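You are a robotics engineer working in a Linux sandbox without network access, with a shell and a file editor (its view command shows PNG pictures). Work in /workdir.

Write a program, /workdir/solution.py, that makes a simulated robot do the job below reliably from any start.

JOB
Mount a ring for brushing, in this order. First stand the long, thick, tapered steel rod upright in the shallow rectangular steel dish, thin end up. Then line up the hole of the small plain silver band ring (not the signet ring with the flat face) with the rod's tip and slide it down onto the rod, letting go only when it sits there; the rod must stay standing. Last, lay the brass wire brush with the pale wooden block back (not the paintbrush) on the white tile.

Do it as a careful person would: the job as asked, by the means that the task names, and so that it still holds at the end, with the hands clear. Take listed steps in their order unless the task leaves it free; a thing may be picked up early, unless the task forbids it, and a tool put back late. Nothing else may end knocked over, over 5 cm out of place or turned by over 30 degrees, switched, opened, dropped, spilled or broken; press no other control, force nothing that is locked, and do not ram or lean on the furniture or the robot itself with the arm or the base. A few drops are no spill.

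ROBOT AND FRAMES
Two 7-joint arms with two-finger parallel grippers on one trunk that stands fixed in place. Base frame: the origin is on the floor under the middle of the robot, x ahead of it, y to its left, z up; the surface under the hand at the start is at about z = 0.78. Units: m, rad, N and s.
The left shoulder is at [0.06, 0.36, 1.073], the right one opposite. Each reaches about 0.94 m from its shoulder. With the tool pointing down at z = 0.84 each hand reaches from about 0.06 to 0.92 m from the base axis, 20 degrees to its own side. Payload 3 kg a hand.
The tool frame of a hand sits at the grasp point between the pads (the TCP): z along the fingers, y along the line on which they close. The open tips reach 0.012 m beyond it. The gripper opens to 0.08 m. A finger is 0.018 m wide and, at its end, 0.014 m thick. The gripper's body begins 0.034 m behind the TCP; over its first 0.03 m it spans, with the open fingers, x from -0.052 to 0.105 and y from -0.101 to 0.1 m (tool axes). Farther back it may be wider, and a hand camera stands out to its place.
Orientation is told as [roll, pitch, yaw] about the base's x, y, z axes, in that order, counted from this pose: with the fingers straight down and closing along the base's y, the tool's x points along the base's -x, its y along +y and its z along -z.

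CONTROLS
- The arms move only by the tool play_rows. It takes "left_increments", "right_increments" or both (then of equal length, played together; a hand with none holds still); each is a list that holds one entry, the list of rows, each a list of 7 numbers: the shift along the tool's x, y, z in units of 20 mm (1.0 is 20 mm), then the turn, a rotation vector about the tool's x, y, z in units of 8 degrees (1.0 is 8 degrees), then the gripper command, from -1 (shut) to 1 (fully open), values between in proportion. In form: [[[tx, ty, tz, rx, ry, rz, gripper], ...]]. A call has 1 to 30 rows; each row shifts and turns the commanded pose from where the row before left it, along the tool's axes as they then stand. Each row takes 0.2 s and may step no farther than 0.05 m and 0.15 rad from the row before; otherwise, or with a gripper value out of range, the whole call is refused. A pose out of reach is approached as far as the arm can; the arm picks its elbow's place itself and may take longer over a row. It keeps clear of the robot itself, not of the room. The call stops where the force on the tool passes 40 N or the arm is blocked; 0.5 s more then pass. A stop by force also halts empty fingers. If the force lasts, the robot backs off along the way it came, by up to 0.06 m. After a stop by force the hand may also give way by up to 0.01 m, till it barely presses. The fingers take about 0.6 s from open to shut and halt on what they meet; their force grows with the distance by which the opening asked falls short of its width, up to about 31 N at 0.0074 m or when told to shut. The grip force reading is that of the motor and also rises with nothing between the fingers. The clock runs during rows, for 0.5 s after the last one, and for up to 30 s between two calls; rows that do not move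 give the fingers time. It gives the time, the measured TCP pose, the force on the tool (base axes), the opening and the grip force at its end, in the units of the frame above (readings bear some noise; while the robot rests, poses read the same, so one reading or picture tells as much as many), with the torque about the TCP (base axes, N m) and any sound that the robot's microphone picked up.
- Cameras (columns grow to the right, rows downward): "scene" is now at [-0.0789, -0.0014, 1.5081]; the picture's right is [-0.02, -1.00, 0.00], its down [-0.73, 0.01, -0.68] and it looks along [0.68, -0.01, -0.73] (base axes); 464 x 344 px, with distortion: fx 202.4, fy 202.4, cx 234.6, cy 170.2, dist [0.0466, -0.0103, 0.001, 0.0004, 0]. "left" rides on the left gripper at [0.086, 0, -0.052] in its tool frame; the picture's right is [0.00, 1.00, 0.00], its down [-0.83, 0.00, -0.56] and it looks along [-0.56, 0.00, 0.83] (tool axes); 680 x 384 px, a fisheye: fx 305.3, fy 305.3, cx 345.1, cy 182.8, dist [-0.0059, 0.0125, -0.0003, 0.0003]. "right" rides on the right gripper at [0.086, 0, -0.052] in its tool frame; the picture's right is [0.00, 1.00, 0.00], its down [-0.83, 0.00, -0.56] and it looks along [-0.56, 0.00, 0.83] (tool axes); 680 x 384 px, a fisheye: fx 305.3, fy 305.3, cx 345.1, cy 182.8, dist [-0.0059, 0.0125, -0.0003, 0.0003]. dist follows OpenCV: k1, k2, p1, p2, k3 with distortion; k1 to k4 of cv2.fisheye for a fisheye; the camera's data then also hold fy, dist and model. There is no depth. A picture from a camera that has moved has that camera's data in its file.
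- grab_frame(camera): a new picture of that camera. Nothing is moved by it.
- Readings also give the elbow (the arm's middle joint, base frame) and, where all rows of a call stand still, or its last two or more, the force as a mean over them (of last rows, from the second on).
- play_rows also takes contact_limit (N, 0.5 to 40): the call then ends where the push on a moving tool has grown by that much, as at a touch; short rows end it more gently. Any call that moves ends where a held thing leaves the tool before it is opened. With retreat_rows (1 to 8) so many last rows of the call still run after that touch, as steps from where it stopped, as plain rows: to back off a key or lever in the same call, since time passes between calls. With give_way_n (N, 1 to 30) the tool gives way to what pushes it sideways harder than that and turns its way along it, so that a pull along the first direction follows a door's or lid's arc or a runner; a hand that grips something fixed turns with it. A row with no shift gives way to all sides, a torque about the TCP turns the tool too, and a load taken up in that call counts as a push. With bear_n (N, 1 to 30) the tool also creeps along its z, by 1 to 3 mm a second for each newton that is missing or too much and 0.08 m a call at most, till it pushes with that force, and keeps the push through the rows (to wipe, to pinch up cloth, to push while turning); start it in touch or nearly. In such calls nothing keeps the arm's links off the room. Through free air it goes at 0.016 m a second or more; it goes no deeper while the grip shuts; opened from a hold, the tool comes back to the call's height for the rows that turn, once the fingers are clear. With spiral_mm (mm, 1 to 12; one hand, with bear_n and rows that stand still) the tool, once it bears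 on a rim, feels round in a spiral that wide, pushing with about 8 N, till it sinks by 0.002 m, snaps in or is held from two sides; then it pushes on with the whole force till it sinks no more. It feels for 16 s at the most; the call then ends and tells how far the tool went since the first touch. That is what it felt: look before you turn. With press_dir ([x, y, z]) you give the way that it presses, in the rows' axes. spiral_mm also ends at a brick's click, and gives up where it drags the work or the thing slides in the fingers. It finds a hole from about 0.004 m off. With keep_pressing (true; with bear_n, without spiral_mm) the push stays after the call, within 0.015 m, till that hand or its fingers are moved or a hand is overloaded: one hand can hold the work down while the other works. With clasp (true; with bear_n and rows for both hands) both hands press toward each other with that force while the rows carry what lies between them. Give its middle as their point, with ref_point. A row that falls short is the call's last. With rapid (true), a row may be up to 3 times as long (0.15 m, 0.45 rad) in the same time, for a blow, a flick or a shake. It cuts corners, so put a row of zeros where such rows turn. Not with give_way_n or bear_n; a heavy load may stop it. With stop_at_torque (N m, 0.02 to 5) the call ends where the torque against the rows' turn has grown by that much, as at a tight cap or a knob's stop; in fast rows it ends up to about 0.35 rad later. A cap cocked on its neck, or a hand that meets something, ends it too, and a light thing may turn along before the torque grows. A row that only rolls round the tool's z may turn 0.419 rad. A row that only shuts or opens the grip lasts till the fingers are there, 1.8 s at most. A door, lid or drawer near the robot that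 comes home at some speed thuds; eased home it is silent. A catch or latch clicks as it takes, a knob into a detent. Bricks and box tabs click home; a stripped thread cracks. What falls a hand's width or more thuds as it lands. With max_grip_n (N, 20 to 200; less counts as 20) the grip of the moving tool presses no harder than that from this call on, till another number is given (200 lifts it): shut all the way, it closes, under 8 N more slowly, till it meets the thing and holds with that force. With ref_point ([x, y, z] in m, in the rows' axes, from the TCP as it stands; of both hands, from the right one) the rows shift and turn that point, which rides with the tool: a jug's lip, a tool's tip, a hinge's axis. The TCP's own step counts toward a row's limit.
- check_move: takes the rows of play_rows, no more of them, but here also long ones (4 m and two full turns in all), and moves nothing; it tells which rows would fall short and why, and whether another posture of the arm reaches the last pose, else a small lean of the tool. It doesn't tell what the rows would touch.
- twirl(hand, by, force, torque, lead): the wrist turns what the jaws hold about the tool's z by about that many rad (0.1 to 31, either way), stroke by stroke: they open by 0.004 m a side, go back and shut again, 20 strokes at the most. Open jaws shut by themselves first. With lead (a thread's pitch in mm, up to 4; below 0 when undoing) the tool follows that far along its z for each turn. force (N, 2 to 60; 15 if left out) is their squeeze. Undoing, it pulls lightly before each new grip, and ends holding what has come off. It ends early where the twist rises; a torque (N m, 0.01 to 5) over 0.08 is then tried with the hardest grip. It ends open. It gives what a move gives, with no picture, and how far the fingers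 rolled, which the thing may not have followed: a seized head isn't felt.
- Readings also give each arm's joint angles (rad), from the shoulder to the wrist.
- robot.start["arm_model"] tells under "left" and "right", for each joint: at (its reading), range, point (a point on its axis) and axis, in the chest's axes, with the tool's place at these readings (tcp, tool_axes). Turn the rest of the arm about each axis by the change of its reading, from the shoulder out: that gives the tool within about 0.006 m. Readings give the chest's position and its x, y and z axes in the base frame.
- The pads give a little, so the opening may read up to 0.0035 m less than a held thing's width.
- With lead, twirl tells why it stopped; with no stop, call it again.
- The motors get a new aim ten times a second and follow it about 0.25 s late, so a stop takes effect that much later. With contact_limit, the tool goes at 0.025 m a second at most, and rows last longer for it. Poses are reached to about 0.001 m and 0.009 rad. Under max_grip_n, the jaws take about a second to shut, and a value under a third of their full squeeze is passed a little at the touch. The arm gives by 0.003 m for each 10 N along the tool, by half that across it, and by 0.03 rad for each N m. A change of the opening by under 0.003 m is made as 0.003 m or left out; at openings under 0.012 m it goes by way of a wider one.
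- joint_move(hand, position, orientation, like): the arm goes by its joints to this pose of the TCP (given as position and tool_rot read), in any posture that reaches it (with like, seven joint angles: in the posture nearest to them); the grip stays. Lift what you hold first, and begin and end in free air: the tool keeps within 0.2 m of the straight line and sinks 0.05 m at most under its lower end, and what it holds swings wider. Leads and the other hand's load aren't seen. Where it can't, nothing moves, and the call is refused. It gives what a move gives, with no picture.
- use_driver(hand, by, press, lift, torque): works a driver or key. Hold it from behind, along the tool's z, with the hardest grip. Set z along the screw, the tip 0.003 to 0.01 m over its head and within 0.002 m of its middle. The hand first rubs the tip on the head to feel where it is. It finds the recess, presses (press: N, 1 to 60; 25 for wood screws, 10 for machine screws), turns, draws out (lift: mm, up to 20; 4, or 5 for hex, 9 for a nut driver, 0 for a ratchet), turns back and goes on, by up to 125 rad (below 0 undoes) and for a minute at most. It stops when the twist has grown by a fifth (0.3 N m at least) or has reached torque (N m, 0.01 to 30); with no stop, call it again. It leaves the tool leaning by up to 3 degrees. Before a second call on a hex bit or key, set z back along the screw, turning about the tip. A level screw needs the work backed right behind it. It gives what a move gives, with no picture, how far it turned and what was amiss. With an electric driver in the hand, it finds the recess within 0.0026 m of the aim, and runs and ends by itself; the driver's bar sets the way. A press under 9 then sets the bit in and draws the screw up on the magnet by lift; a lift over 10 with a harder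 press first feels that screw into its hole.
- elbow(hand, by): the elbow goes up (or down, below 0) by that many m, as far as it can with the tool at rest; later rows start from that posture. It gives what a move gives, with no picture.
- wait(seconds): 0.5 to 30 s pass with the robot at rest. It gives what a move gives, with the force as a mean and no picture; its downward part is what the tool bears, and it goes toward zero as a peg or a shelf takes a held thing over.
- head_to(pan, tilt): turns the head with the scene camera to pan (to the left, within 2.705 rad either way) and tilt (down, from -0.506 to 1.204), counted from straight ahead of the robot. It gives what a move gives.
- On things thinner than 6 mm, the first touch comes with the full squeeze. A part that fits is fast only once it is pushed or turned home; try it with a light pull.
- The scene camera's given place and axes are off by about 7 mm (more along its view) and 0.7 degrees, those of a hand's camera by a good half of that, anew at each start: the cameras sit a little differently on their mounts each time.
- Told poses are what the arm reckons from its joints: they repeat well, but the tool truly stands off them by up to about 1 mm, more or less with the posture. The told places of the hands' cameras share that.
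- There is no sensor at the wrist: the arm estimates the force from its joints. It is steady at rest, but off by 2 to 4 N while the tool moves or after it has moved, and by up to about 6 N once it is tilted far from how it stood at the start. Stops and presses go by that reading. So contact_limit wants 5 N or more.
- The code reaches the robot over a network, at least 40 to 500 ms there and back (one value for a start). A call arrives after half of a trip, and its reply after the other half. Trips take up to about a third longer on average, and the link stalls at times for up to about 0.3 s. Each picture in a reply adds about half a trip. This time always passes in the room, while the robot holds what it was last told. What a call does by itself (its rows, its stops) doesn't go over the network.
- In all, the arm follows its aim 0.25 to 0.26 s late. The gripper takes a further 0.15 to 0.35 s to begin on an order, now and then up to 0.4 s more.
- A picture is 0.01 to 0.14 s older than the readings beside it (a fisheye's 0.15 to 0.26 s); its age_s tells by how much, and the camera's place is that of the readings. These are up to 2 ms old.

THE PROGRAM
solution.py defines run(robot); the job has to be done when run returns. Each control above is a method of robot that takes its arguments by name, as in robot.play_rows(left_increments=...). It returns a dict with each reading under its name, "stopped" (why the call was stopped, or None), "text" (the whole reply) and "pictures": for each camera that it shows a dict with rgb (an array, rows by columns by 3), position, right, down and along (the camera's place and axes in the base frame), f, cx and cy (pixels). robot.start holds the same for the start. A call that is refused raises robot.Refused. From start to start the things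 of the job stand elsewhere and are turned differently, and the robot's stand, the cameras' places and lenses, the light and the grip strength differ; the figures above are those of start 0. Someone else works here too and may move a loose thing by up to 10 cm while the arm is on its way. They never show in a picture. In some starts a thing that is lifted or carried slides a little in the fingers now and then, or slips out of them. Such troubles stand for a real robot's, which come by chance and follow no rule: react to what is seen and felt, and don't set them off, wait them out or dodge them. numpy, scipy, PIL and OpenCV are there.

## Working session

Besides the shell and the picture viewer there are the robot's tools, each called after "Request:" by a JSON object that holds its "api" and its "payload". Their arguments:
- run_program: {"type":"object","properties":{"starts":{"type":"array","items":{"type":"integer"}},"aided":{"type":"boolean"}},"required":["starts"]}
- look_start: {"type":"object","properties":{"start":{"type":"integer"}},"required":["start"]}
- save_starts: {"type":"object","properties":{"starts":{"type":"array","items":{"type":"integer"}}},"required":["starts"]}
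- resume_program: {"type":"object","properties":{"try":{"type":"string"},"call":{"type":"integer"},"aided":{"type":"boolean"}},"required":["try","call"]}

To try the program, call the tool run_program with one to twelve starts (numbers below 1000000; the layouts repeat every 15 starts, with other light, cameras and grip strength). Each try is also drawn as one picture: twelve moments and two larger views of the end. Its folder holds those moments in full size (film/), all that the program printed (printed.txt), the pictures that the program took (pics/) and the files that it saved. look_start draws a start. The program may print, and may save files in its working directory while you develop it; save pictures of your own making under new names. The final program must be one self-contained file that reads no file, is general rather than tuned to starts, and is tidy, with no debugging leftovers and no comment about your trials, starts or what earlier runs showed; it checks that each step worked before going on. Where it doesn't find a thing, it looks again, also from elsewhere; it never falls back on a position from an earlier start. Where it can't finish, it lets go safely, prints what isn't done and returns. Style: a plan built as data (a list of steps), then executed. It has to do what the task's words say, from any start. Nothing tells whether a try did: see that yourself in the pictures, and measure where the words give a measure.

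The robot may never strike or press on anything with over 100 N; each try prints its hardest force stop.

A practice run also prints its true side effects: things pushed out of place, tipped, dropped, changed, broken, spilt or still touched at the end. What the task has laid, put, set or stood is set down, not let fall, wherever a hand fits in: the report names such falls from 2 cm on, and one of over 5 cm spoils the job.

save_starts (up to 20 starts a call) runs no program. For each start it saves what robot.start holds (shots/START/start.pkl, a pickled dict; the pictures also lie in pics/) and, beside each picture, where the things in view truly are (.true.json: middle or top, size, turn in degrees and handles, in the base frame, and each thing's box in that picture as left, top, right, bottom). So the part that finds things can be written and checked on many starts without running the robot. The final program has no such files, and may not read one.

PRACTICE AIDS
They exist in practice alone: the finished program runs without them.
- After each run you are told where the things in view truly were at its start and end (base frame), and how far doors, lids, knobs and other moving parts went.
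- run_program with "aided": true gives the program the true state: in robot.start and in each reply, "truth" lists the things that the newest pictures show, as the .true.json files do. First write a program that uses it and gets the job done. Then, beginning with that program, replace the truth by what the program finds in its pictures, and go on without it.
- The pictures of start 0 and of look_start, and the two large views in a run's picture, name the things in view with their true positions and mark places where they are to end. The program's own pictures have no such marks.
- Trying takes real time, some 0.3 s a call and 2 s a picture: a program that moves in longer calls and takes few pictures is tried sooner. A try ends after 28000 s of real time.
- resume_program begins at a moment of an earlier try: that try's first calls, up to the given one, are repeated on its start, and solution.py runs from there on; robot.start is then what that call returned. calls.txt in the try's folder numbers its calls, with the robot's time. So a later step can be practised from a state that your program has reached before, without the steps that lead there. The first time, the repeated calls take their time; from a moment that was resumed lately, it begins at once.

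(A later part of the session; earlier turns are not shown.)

```bash
cd /workdir; cat src/d_find.py src/e_fit.py
```

```text
# ---------------------------------------------------------------- finding things on the table

def cues(views, grid, z):
    """Maps of what the views show at the level z: thin bright lines, bright patches, yellow patches, strong colour, edge directions."""
    mm = 0.001 / grid.cell
    total = np.zeros((7,) + grid.shape, np.float32)
    for view in views:
        colour, weight = view.top_view(grid, z, 0.8)
        if weight.max() < 0.02:
            continue
        grey, red, yellow = cv2.split(blur(tints(colour), 0.5 * mm))
        along_x, along_y = np.gradient(blur(grey, 0.5 * mm), 1 / mm)
        energy = along_x ** 2 + along_y ** 2 + 0.04 ** 2
        hue = cv2.magnitude(*(blur(tint, 2 * mm) - float(bare) for tint, bare in zip((red, yellow), view.table_tints[1:])))
        total += weight * np.array([
            np.tanh((grey - blur(grey, 2 * mm)) / 0.06), np.tanh((grey - blur(grey, 6 * mm)) / 0.12), np.tanh((yellow - blur(yellow, 6 * mm)) / 0.04),
            np.clip(hue / 0.15 - 0.5, 0, 1), (along_x ** 2 - along_y ** 2) / energy, 2 * along_x * along_y / energy, np.ones_like(grey)])
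    maps = total[:6] / (total[6] + 0.002)
    return [*maps[:4], maps[4] + 1j * maps[5]]


LINE, BRIGHT, YELLOW, COLOUR, EDGE, RAISED = range(6)


def outline(length, width, corner, grow=0.0):
    """Points, as complex numbers, evenly along a rounded rectangle, and their outward normals."""
    normals = np.exp(1j * np.linspace(0, 2 * np.pi, 65)[:-1] + 0.05j)
    points = np.sign(normals.real) * (length / 2 - corner) + 1j * np.sign(normals.imag) * (width / 2 - corner) + (corner + grow) * normals
    points, normals = np.append(points, points[0]), np.append(normals, normals[0])
    way = np.append(0, np.cumsum(np.abs(np.diff(points))))
    stops = np.arange(0, way[-1], 0.001)
    return np.interp(stops, way, points), np.interp(stops, way, normals)


@dataclass
class Shape:
    """How a thing looks from above: the height of its outline, and groups of (cue, points, weights)."""
    name: str
    height: float
    marks: list
    symmetry: float
    least_score: float

    @property
    def reach(self):
        return max(np.abs(points).max() for _, points, _ in self.marks)

    def turned(self, yaw):
        for cue, points, weights in self.marks:
            yield cue, points * np.exp(1j * yaw), weights * np.exp(-2j * yaw * (cue == EDGE)) * np.full(len(points), 1 / len(points))


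def rim_marks(length, width, corner):
    return [(LINE, outline(length, width, corner, grow)[0], weight) for grow, weight in ((0, 0.7), (-0.003, -0.35), (0.003, -0.35))]


def patch_marks(cue, points, normals):
    return [(EDGE, points, 0.5 * np.conj(normals) ** 2), (cue, points - 0.003 * normals, 0.3), (cue, points + 0.003 * normals, -0.3)]


def rod_marks():
    """The rod lies along x, with its thin end ahead and its point of balance at the origin."""
    along = np.arange(0.001, ROD_LENGTH, 0.002)
    radius, axis = np.interp(along, *ROD_PROFILE), along - ROD_BALANCE + 0j

    def sides(grow):
        return np.append(axis + 1j * (radius + grow), axis - 1j * (radius + grow))

    beyond = np.append(axis[:8] - 0.022, axis[-8:] + 0.022)
    return [(EDGE, sides(-0.002), -0.6), (EDGE, sides(0.006), 0.5), (COLOUR, axis, -1.0), (RAISED, axis, 0.7), (RAISED, sides(0.012), -0.5),
            (RAISED, sides(0.025), -0.5), (RAISED, sides(0.04), -0.5), (RAISED, beyond, -0.15)]


ROD = Shape("rod", 0.0098, rod_marks(), np.pi, 0.45)
DISH = Shape("dish", DISH_RIM, rim_marks(DISH_SIZE[0] - 0.002, DISH_SIZE[1] - 0.002, 0.013), np.pi, 0.55)
RING = Shape("ring", RING_HEIGHT, rim_marks(2 * RING_RIM, 2 * RING_RIM, RING_RIM), 0.01, 0.72)
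BRUSH = Shape("brush", BRUSH_SIZE[2], patch_marks(BRIGHT, *outline(0.078, 0.022, 0.003)), np.pi, 0.7)
LAID_BRUSH = Shape("brush", BRUSH_SIZE[2] + TILE_HEIGHT, patch_marks(YELLOW, *outline(0.078, 0.022, 0.003)), np.pi, 0.3)


@dataclass
class Found:
    place: np.ndarray
    yaw: float
    score: float


def candidates(shape, views, area, terrain=None, count=3):
    """The likeliest places and turns for a shape with its middle in the area, roughly."""
    z, pad = TABLE + shape.height, shape.reach + 0.012
    grid = Grid(np.add(area, (-pad, pad, -pad, pad)), 0.001)
    shrink = 1 if shape.reach < 0.02 else 2
    maps = cues(views, grid, z)
    if terrain:
        maps.append(np.interp(terrain.height(grid.point(np.indices(grid.shape), z)), [0.005, 0.009, 0.026, 0.032], [0, 1, 1, 0]))
    maps = [ndimage.gaussian_filter(m, 0.6 * shrink)[::shrink, ::shrink] for m in maps]
    cell = grid.cell * shrink
    half = int(pad / cell)
    size = [cv2.getOptimalDFTSize(n) for n in maps[0].shape]
    spectra = {cue: np.conj(fft.fft2(np.conj(maps[cue]), size)) for cue, _, _ in shape.marks}
    best, best_yaw = -9, 0
    for yaw in np.arange(0, shape.symmetry, 0.005 / shape.reach):
        kernels = {cue: np.zeros(size, np.complex64) for cue in spectra}
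        for cue, points, weights in shape.turned(yaw):
            np.add.at(kernels[cue], (np.rint(points.real / cell).astype(int), np.rint(points.imag / cell).astype(int)), weights)
        score = fft.fft2(sum(spectra[cue] * fft.fft2(kernels[cue]) for cue in spectra)).real / np.prod(size)
        score = score[half:maps[0].shape[0] - half, half:maps[0].shape[1] - half]
        best, best_yaw = np.maximum(best, score), np.where(score > best, yaw, best_yaw)
    peaks = sorted(map(tuple, np.argwhere(best == ndimage.maximum_filter(best, int(max(0.015, shape.reach) / cell)))), key=lambda p: -best[p])
    return [Found(grid.point((np.array(peak) + half) * shrink, z), best_yaw[peak], best[peak]) for peak in peaks[:count]]


def refine(shape, views, guess):
    grid = Grid(around(guess.place, shape.reach + 0.015), 0.0005)
    maps = cues(views, grid, guess.place[2])

    def score(x):
        total = 0
        for cue, points, weights in shape.turned(x[:, 2:]):
            index = grid.index(np.stack([points.real + x[:, :1], points.imag + x[:, 1:2]], -1))
            total = total + (ndimage.map_coordinates(maps[cue], index, order=1) * weights).real.sum(1)
        return total

    best, value = search(score, np.append(guess.place[:2], guess.yaw), [0.003, 0.003, 0.005 / shape.reach], 8, 80)
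    return Found(np.append(best[:2], guess.place[2]), best[2], value)


def locate(shape, views, area, leniency=1.0):
    """The shape's place and turn in the area, or None if it does not show there."""
    found = max((refine(shape, views, guess) for guess in candidates(shape, views, area)), key=lambda f: f.score)
    return found if found.score > shape.least_score * leniency else None


def find_tile(views, dish):
    """The tile is the large white patch that is not the dish. Returns where it is, and its shape for later looks."""
    grid = Grid(WORK_AREA, 0.001)
    total, weights = 0, 0
    for view in views:
        colour, weight = view.top_view(grid, TABLE + TILE_HEIGHT, 0.8)
        light, red, yellow = cv2.split(tints(colour) - view.table_tints)
        total, weights = total + weight * ((light > 0.3) & (np.abs(red) < 0.12) & (yellow < 0.08)), weights + weight
    white = np.uint8(total > 0.5 * weights + 0.05)
    if dish:
        cv2.circle(white, np.int32(grid.index(dish.place))[::-1].tolist(), 65, 0, -1)
    patches, _ = cv2.findContours(cv2.morphologyEx(white, cv2.MORPH_OPEN, np.ones((7, 7))), cv2.RETR_EXTERNAL, cv2.CHAIN_APPROX_NONE)
    hulls = [cv2.convexHull(p) for p in patches if 3000 < cv2.contourArea(p) < 15000 and cv2.contourArea(p) > 0.6 * cv2.contourArea(cv2.convexHull(p))]
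    if not hulls:
        return None, None
    hull = max(hulls, key=cv2.contourArea)
    moments = cv2.moments(hull)
    place = grid.point((moments["m01"] / moments["m00"], moments["m10"] / moments["m00"]), TABLE + TILE_HEIGHT)
    corners = grid.point(cv2.boxPoints(cv2.minAreaRect(hull))[:, ::-1].T, 0)
    yaw = bearing(max(corners[1] - corners[0], corners[2] - corners[1], key=np.linalg.norm))
    corners = (grid.point(cv2.approxPolyDP(hull, 2, True)[:, 0, ::-1].T, 0) - place)[:, :2] @ [1, 1j] * np.exp(-1j * yaw)
    points, normals = [], []
    for a, b in zip(corners, np.roll(corners, 1)):
        normal = 1j * (b - a) / abs(b - a)
        points += list(np.linspace(a, b, int(abs(b - a) / 0.002) + 1))
        normals += [normal * np.sign((a / normal).real)] * (len(points) - len(normals))
    return Found(place, yaw, 1.0), Shape("tile", TILE_HEIGHT, patch_marks(BRIGHT, np.array(points), np.array(normals)), 2 * np.pi, 0.6)


# ---------------------------------------------------------------- measuring the rod and the ring in space

def dot(a, b):
    return (a * b).sum(-1, keepdims=True)


def brightness_across(view, points, outward, offsets):
    """The picture's brightness some pixels outward from each point of an outline, and which points are in sight."""
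    pixels = view.project(points)
    normal = unit(view.project(points + 2e-4 * outward) - pixels)
    values = [cv2.remap(view.smooth, np.float32(pixels + offset * normal), None, cv2.INTER_LINEAR) for offset in offsets]
    return np.array(values), cv2.remap(view.clear, np.float32(pixels), None, cv2.INTER_LINEAR)


def outline_strength(view, points, outward, run, scale):
    """For each run of points along an outline: how surely a body ends there, and how much of the run is in sight."""
    values, seen = brightness_across(view, points, outward, scale * np.array([-1.0, 1.0, 3.0, 5.0]))
    runs = (len(points), -1, run)
    steps = ((values[1::2] - values[::2]) * seen).reshape(2, *runs).mean(-1)
    sure = steps ** 2 / (steps ** 2 + 0.12 ** 2)
    return sure[0] - 0.5 * sure[1], seen.reshape(runs).mean(-1)


def rod_outline(view, base, axis, span):
    """The two sides and the two ends of the rod as a view sees them, for many guesses of its base and axis."""
    base, axis = base[:, None], axis[:, None]
    along = np.linspace(*span, 56)[:, None]
    radius = np.interp(along, *ROD_PROFILE)
    sight = base - view.position
    away = sight - axis * dot(sight, axis)
    sine = np.minimum(radius / np.linalg.norm(away, axis=-1, keepdims=True), 0.9)
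    away = unit(away)
    side = np.cross(axis, away)
    outward = [way * side * np.sqrt(1 - sine ** 2) - away * sine for way in (1, -1)]
    points = [base + along * axis + radius * out for out in outward]
    arc = np.linspace(-0.9, 0.9, 8)[:, None]
    for end, way in ((0.0, -1), (ROD_LENGTH, 1)):
        radial = side * np.sin(arc) - away * np.cos(arc) * np.sign(way * (dot(sight, axis) + end))
        points.append(base + end * axis + np.interp(end, *ROD_PROFILE) * radial)
        outward.append(radial + way * axis * np.cos(arc))
    return np.concatenate(points, 1), np.concatenate(outward, 1)


def rod_score(views, base, axis, span=(0.0, ROD_LENGTH), scale=1.0):
    """How well the rod's outline fits the views, for many guesses of its base and axis."""
    shares = np.append(np.ones(28), np.repeat([2.0 * (span[0] == 0), 2.0 * (span[1] == ROD_LENGTH)], 2))
    total, weights = 0.0, 0.0
    for view in views:
        strength, seen = outline_strength(view, *rod_outline(view, base, axis, span), 4, scale)
        total, weights = total + (strength * seen) @ shares, weights + seen.mean(0) @ shares
    return total / (weights + 2.0)


def lying_rod(place, yaw):
    """The base and axis of a rod that lies on its cone."""
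    axis = unit(heading(yaw) - ROD_TAPER * UP)
    return place - ROD_BALANCE * axis, axis


def fit_lying_rod(views, guess, lengthwise=0.02):
    """Fits the rod's outline near a guess, moving it lengthwise by about so much, and trying its thin end either way."""
    views = sorted(views, key=lambda view: np.linalg.norm(view.position - guess.place))[:8]
    fits = []
    for yaw in (guess.yaw, guess.yaw + np.pi):
        def pose(x):
            return guess.place + x[..., :1] * heading(yaw) + x[..., 1:2] * heading(yaw + np.pi / 2), yaw + x[..., 2]

        best, score = search(lambda x: rod_score(views, *lying_rod(*pose(x))), np.zeros(3), [lengthwise, 0.004, 0.05])
        fits.append(Found(*pose(best), score))
    return max(fits, key=lambda fit: fit.score)


def find_lying_rod(views, terrain):
    fits = [(guess.score, fit_lying_rod(views, guess)) for guess in candidates(ROD, views, WORK_AREA, terrain, 2) if guess.score > 0.35]
    found = max(fits, key=lambda pair: pair[0] + pair[1].score)[1] if fits else None
    return found if found and found.score > ROD.least_score else None


@dataclass
class Held:
    """A point of the thing in the fingers, and its axis, in the tool frame."""
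    point: np.ndarray
    axis: np.ndarray

    def moved(self, shift, spin):
        return Held(self.point + shift, turn(spin) @ self.axis)

    def gripped_at(self, pose):
        """From the base frame into that of the tool at this pose."""
        return Held((self.point - pose[0]) @ pose[1], self.axis @ pose[1])

    def seen_from(self, view):
        return view.tool[0] + self.point @ view.tool[1].T, self.axis @ view.tool[1].T

    def upright_at(self, place, azimuth):
        """The pose that brings the point to the place, with the axis upright and the fingers toward the azimuth."""
        axes = frame(UP, heading(azimuth - np.pi / 2)) @ frame(self.axis, np.array([0.0, 1.0, 0.0])).T
        return place - axes @ self.point, axes


def fit_held_rod(view, held, width):
    """Where the rod lies in the fingers now: lengthwise by its width between them, otherwise by its outline close to the camera."""
    across = np.cross(held.axis, (0, 1, 0))

    def guess(x):
        gripped = held.moved(x[..., :1] * across + x[..., 1:2] * (0, 1, 0), x[..., 2:3] * (0, 1, 0) + x[..., 3:] * across)
        return Held(gripped.point + gripped.axis * (width - ROD_GRIP_WIDTH) / (2 * ROD_TAPER), gripped.axis)

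    def score(x):
        point, axis = guess(x).seen_from(view)
        prior = ((x / [0.003, 0.001, 0.3, 0.02]) ** 2).sum(1)
        return rod_score([view], point - ROD_BALANCE * axis, axis, (ROD_BALANCE, ROD_BALANCE + 0.085), 1.5) - 0.01 * prior

    best, value = search(score, np.zeros(4), [0.004, 0.001, 0.25, 0.02], 18, 400)
    if value < 0.25:
        raise Setback("the rod does not show in the fingers")
    return guess(best)


def radials(view, centre, axis):
    """Directions round the axis, from the side that faces the view and back to it."""
    sight = view.position - centre
    near = unit(sight - axis * dot(sight, axis))[:, None]
    angles = np.linspace(0, 2 * np.pi, 48, endpoint=False)[:, None]
    return near * np.cos(angles) + np.cross(axis[:, None], near) * np.sin(angles)


def fit_standing_rod(views, tip, spread, span=(0.0, ROD_LENGTH)):
    """Where the tip of the upright rod is, and how well the rod's outline fits."""
    def outline_fit(x):
        return rod_score(views, x - ROD_LENGTH * UP, np.tile(UP, (len(x), 1)), span)

    def score(x):
        total = outline_fit(x)
        for view in views:
            radial = radials(view, x, UP[None])
            (face, beyond), seen = brightness_across(view, x[:, None] + ROD_PROFILE[1][-1] * radial, radial, (-1.0, 1.0))
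            total += (np.tanh((face - beyond) / 0.4) * seen).mean(1) / len(views)
        return total

    best = search(score, tip, [spread, spread, 0.002], 14)[0]
    return best, outline_fit(best[None])[0]


def find_standing_rod(views, near):
    """The tip of the rod, if it stands within a hand's breadth of the place."""
    grid = Grid(around(near, 0.06), 0.004)
    bases = grid.point(np.indices(grid.shape).reshape(2, -1), TABLE + DISH_FLOOR)
    base = bases[rod_score(views, bases, np.tile(UP, (len(bases), 1)), scale=2.0).argmax()]
    tip, score = fit_standing_rod(views, base + ROD_LENGTH * UP, 0.004)
    return tip if score > 0.45 else None


def rim_brightness(view, centre, axis):
    """For many guesses of the ring's middle and axis: how clearly its upper rim shows as a bright line, all round."""
    top, radial = (centre + axis * RING_HEIGHT / 2)[:, None], radials(view, centre, axis)
    inside, rim, outside = (view.sample(top + radial * radius, view.smooth)[0] for radius in RING_RIM + np.array([-0.001, 0, 0.001]))
    return (np.tanh((rim - inside) / 0.3) + np.tanh((rim - outside) / 0.3)) / 2


def ring_score(view, centre, axis):
    """How well the ring fits: its upper rim, and the edges where its metal stands out from what is behind."""
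    total, radial = rim_brightness(view, centre, axis).mean(1), radials(view, centre, axis)
    for level, radius, way, arc in ((-0.5, RING_BORE, 1, range(17, 32)), (0.5, RING_BORE, 1, range(-7, 8)), (0.5, RING_OUTSIDE, -1, range(14, 35))):
        points = (centre + axis * level * RING_HEIGHT)[:, None] + radius * radial[:, arc]
        (behind, metal), _ = brightness_across(view, points, way * radial[:, arc], (-1.0, 1.0))
        total += 0.4 * np.tanh((metal - behind) / 0.4).mean(1)
    return total


def fit_held_ring(views, held):
    """Where the ring lies in the fingers now. It counts as tilted, or as shifted along its axis, only on good evidence."""
    def guess(x):
        return held.moved(x[..., :3], x[..., 3:] * (0, 1, 0))

    def score(x):
        doubt = 0.08 * np.tanh((x[:, :3] @ held.axis / 0.002) ** 2) + 0.08 * np.tanh((x[:, 3] / 0.05) ** 2)
        return sum(ring_score(view, *guess(x).seen_from(view)) for view in views) / len(views) - doubt

    best, value = max((search(score, np.zeros(4), [0.006, 0.002, 0.006, tilt], 18, 400) for tilt in (0.02, 0.4)), key=lambda fit: fit[1])
    if value < 0.5:
        raise Setback("the ring does not show in the fingers")
    return guess(best)


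def ring_on_rod(views, tip):
    """How clearly the near half of the ring's rim shows at its seat on the rod."""
    centres = tip - np.arange(RING_SEAT - 0.003, RING_SEAT + 0.003, 0.0004)[:, None] * UP
    return np.mean([np.roll(rim_brightness(view, centres, UP[None]), 14, 1)[:, :29].mean(1) for view in views], 0).max()
```

```bash
cd /workdir; cat src/f_arm.py src/g_hand.py
```

```text
# ---------------------------------------------------------------- reach and clearance

class Terrain:
    """The heights of what stands on the table. Beyond its sides, where nothing is seen, they count as tall."""
    grid = Grid(WORK_AREA, 0.002)

    def __init__(self, heights):
        self.heights, self.widened = heights, {}

    def height(self, points, margin=0.0):
        """The greatest height within the margin of each point."""
        if margin not in self.widened:
            disc = cv2.getStructuringElement(cv2.MORPH_ELLIPSE, (2 * round(margin / self.grid.cell) + 1,) * 2)
            self.widened[margin] = np.pad(np.pad(cv2.dilate(self.heights, disc), ((1, 1), (0, 0))), ((0, 0), (1, 1)), constant_values=TALLEST)
        index = [np.clip(np.rint(i).astype(int) + 1, 0, n + 1) for i, n in zip(self.grid.index(points), self.grid.shape)]
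        return self.widened[margin][tuple(index)]

    def room(self, points, margin):
        """How far the lowest of each set of points is above the things around it."""
        return (points[..., 2] - TABLE - self.height(points, margin)).min(-1)

    def painted(self, start, end, radius, height):
        """A copy in which a round-ended stroke has this height."""
        heights = self.heights.copy()
        ends = [np.int32(np.rint(self.grid.index(point)))[::-1].tolist() for point in (start, end)]
        cv2.line(heights, *ends, height, round(2 * radius / self.grid.cell))
        return Terrain(heights)


def finger_points(opening):
    return np.vstack([box_points(*box, 0.005) for box in finger_boxes(opening)])


BODY_POINTS = np.vstack([box_points(*box, 0.012) for box in (
    ((-0.024, 0.024), (-0.101, 0.101), (-0.09, -0.034)), ((-0.052, -0.024), (-0.02, 0.02), (-0.085, -0.047)),
    ((0.024, 0.1), (-0.02, 0.02), (-0.075, -0.05)), ((0.1, 0.115), (-0.02, 0.02), (-0.085, -0.066)), ((-0.04, 0.04), (-0.04, 0.04), (-0.16, -0.09)))])


def placed(points, position, axes):
    """Tool-frame points in the base frame, for one pose or many."""
    return position[..., None, :] + points @ np.swapaxes(axes, -1, -2)


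class Arm:
    """The kinematics of one arm, for many postures at once."""
    SEEDS = np.array([[0.3 - swivel, 0.3, swivel, 2.0, q5, 0.9, q7] for swivel in (0.0, -0.7, 0.7) for q5 in (-1.3, 0.0, 1.3) for q7 in (-2.8, -0.8, 1.2)
                      if swivel == 0 or q5 == 0])

    def __init__(self, start, side):
        model, chest, origin = start["arm_model"][side], np.array(start["chest axes"]).T, np.array(start["chest position"])
        self.rest = np.array(model["at"])
        self.low, self.high = np.array(model["range"]).T
        self.pivots = np.array(model["point"]) @ chest.T + origin
        self.axes = unit(np.array(model["axis"]) @ chest.T)
        self.tcp = chest @ model["tcp"] + origin
        self.tool = Rotation.from_matrix(chest @ np.array(model["tool_axes"]).T).as_matrix()
        self.columns = np.array([np.array(start["arm_model"][s]["point"][0]) @ chest.T + origin for s in SIDES] + [origin - (0.1, 0, 0)])

    def forward(self, joints):
        """The tool's position and axes, and each joint's pivot and axis."""
        rotation, shift = np.tile(np.eye(3), (len(joints), 1, 1)), np.zeros((len(joints), 3))
        pivots, axes = np.zeros((2, len(joints), 7, 3))
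        for i, (pivot, axis) in enumerate(zip(self.pivots, self.axes)):
            pivots[:, i], axes[:, i] = rotation @ pivot + shift, rotation @ axis
            rotation = rotation @ turn((joints[:, i:i + 1] - self.rest[i]) * axis)
            shift = pivots[:, i] - rotation @ pivot
        return rotation @ self.tcp + shift, rotation @ self.tool, pivots, axes

    def solve(self, position, axes, seeds, rounds=40):
        """Postures near the seeds that reach the poses (the positions alone, without axes), and which of them do."""
        joints, low, high = np.array(seeds, float), self.low + 0.08, self.high - 0.08
        for _ in range(rounds):
            at, tool, pivots, spins = self.forward(joints)
            error, slopes = position - at, np.cross(spins, at[:, None] - pivots)
            if axes is not None:
                error = np.hstack([error, 0.3 * Rotation.from_matrix(axes @ np.swapaxes(tool, 1, 2)).as_rotvec()])
                slopes = np.concatenate([slopes, 0.3 * spins], 2)
            for _ in range(2):
                square = np.swapaxes(slopes, 1, 2) @ slopes + 4e-4 * np.eye(error.shape[1])
                change = (slopes @ np.linalg.solve(square, error[..., None]))[..., 0]
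                slopes = slopes * ~((joints <= low) & (change < 0) | (joints >= high) & (change > 0))[..., None]
            joints = np.clip(joints + change / np.maximum(1, np.abs(change).max(1, keepdims=True) / 0.35), low, high)
        return joints, np.linalg.norm(error, axis=1) < 0.001

    def room(self, joints, terrain):
        """How far the forearm and wrist keep above the things on the table, and from the robot's own columns."""
        _, tool, pivots, _ = self.forward(joints)
        spine = [pivots[:, 3] + share * (pivots[:, 4] - pivots[:, 3]) for share in np.linspace(0, 1, 7)]
        spine = np.stack(spine + [pivots[:, 6] + offset * tool[..., 2] for offset in (0.0, -0.05, -0.1, -0.15)], 1)
        apart = np.linalg.norm((spine[:, 6:, None] - self.columns)[..., :2], axis=-1).min((1, 2))
        return np.minimum(terrain.room(spine, 0.08) - 0.06, apart - 0.16)

    def ease(self, joints):
        """How comfortable postures are: away from limits, from the stretched arm and the aligned wrist, with the elbow up."""
        slack = np.minimum(joints - self.low, self.high - joints).min(1)
        elbow = self.forward(joints)[2][:, 3, 2] - self.pivots[0, 2]
        return 2 * (np.minimum(slack, 0.45) + np.minimum(joints[:, 3] - 0.45, 0.6) / 2 + np.minimum(np.abs(joints[:, 5]), 0.4) + np.minimum(elbow, 0.25)) - 2.8


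def crowding(terrain, position, axes, opening):
    """How deep the hand at these poses comes into the things around, with nearness counted in part."""
    fingers, body = placed(finger_points(opening), position, axes), placed(BODY_POINTS, position, axes)
    depths = [np.maximum(0, np.maximum(-terrain.room(fingers, margin), lift - terrain.room(body, 2 * margin)))
              for margin, lift in ((0.0, 0.001), (0.002, 0.003), (0.004, 0.005), (0.008, 0.008))]
    return np.tensordot([0.5, 0.25, 0.15, 0.1], depths, 1), depths[0]


@dataclass
class Route:
    """Poses that a hand passes on straight lines, from a posture that it travels to."""
    poses: list
    merit: float = 0.0
    detail: object = None
    hand: object = None
    posture: np.ndarray = None


def best_route(hand, routes, terrain, opening):
    """The route, with its posture, that is clearest and easiest for the hand; None if it can follow none."""
    positions, axes = (np.array([[pose[k] for pose in route.poses] for route in routes]) for k in (0, 1))
    nearness, depth = (values.max(1) for values in crowding(terrain, positions, axes, opening))
    seeds = np.vstack([hand.arm.SEEDS, hand.joints])
    which = np.repeat(np.flatnonzero(depth < 0.007), len(seeds))
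    if not len(which):
        return None
    joints = np.tile(seeds, (len(which) // len(seeds), 1))
    merit = np.array([route.merit for route in routes])[which] - 600 * nearness[which]
    ease = np.full(len(which), np.inf)
    for k in range(positions.shape[1]):
        moved, reached = hand.arm.solve(positions[which, k], axes[which, k], joints, 15 if k else 40)
        if k == 0:
            first = joints = moved
        room = hand.arm.room(moved, terrain)
        keep = reached & (room > 0) & (np.abs(moved - joints).max(1) < 0.8)
        ease = np.minimum(ease, hand.arm.ease(moved) + 20 * np.minimum(room - 0.04, 0))
        which, first, joints, merit, ease = (values[keep] for values in (which, first, moved, merit, ease))
        if not len(which):
            return None
    merit = merit + ease - 0.03 * np.abs(first - hand.joints).sum(1) - sum(np.abs(first - posture).max(1) < 0.3 for posture in hand.mishaps)
    best = merit.argmax()
    return Route(routes[which[best]].poses, merit[best], routes[which[best]].detail, hand, first[best])


# ---------------------------------------------------------------- moving a hand

class Hand:
    """One arm with its gripper and camera. Rows count from the pose last asked for, which is kept as the aim."""

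    def __init__(self, robot, side):
        self.robot, self.side, self.arm = robot, side, Arm(robot.start, side)
        self.mount, self.opening, self.load, self.mishaps = np.zeros(6), 0.08, None, []
        self.note(robot.start)
        self.aim = self.pose

    def note(self, reply):
        self.pose = np.array(reply[f"{self.side}_position"]), Rotation.from_euler("xyz", reply[f"{self.side}_tool_rot"]).as_matrix() @ TOOL_DOWN
        self.joints, self.width = np.array(reply[f"{self.side}_joint angles"]), reply[f"{self.side}_gripper_width"]

    def settle_up(self, reply, may_touch=False):
        """Takes in the reply to a move; tells whether a touch ended it, and raises if anything else went wrong."""
        self.note(reply)
        astray = np.linalg.norm(self.pose[0] - self.aim[0]) > 0.005 or Rotation.from_matrix(self.pose[1].T @ self.aim[1]).magnitude() > 0.05
        if reply["stopped"] or astray:
            self.aim = self.pose
        if self.load is not None and self.width < 0.006:
            self.load = None
            raise Setback("the thing slipped out of the fingers")
        if reply["stopped"] and may_touch:
            return True
        if reply["stopped"] or astray:
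            raise Setback(reply["stopped"] or "the hand fell short of its aim")
        return False

    def play(self, rows, **options):
        rows = [[*map(float, row), self.opening / 0.04 - 1] for row in rows]
        return self.robot.play_rows(**{f"{self.side}_increments": [rows]}, **options)

    def move(self, position, axes=None, step=0.025, touch=None):
        """Goes on a straight line; with touch (N), it stops at a contact and tells so."""
        start, start_axes = self.aim
        spin = np.zeros(3) if axes is None else Rotation.from_matrix(start_axes.T @ axes).as_rotvec()
        count = int(max(1, np.ceil(np.linalg.norm(position - start) / step), np.ceil(np.linalg.norm(spin) / 0.08)))
        rows = [np.append((position - start) @ start_axes @ turn(spin * i / count) / 0.02, spin / np.radians(8)) / count for i in range(count)]
        for first in range(0, count, 30):
            share = min(1, (first + 30) / count)
            self.aim = start + share * (position - start), start_axes @ turn(spin * share)
            if self.settle_up(self.play(rows[first:first + 30], **({"contact_limit": touch} if touch else {})), bool(touch)):
                return True
        return False

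    def shift(self, offset, **options):
        return self.move(self.aim[0] + offset, **options)

    def grip(self, opening):
        self.opening = opening
        if opening > 0:
            self.load = None
        self.settle_up(self.play([np.zeros(6)] * 2))

    def look(self):
        self.settle_up(self.robot.wait(seconds=0.5))
        return View(self.robot.grab_frame(camera=self.side)["pictures"][self.side], self.mount, self.pose, self.width)

    def path_to(self, posture, terrain):
        """The lowest clear way to a posture: the place to rise to, and the postures to pass from there."""
        ends = np.array([self.joints, posture])
        places, axes = self.arm.forward(ends)[:2]
        points = np.vstack([BODY_POINTS, finger_points(self.opening)[::3]] + ([] if self.load is None else [self.load]))
        for level in places[:, 2].min() + np.arange(0, 0.45, 0.03):
            floor = (-np.inf, -np.inf, level)
            moved, reached = self.arm.solve(np.maximum(places, floor), axes, ends)
            ends[reached], places[reached] = moved[reached], np.maximum(places, floor)[reached]
            count = int(np.abs(ends[1] - ends[0]).max() / 0.7) + 2
            stops, passed = self.arm.solve(np.linspace(*places, count), None, np.linspace(*ends, count))
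            fine = np.vstack([np.linspace(a, b, 12) for a, b in zip(stops, stops[1:])])
            at, tool = self.arm.forward(fine)[:2]
            if passed.all() and terrain.room(placed(points, at, tool), 0.03).min() > 0.025 and self.arm.room(fine, terrain).min() > 0:
                return places[0], stops[1:]
        raise Setback("there is no clear way for the arm")

    def travel(self, route, terrain):
        """Goes up, across by the joints, and down to the route's first pose."""
        start, stops = self.path_to(route.posture, terrain)
        if start[2] > self.pose[0][2] + 0.008:
            self.shift((start[2] - self.pose[0][2]) * UP)
        for joints, position, axes in zip(stops, *self.arm.forward(stops)[:2]):
            self.aim = position, axes
            self.settle_up(self.robot.joint_move(hand=self.side, position=position.tolist(), like=joints.tolist(),
                                                 orientation=Rotation.from_matrix(axes @ TOOL_DOWN).as_euler("xyz").tolist()))
        self.move(*route.poses[0])

    def home_in(self, position, axes):
        """Goes to a pose, and makes up for what the arm falls short by."""
        self.move(position, axes, step=0.015)
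        for _ in range(3):
            self.settle_up(self.robot.wait(seconds=0.5))
            if np.linalg.norm((position - self.pose[0])[:2]) < 0.0003:
                break
            self.shift(position - self.pose[0])
```

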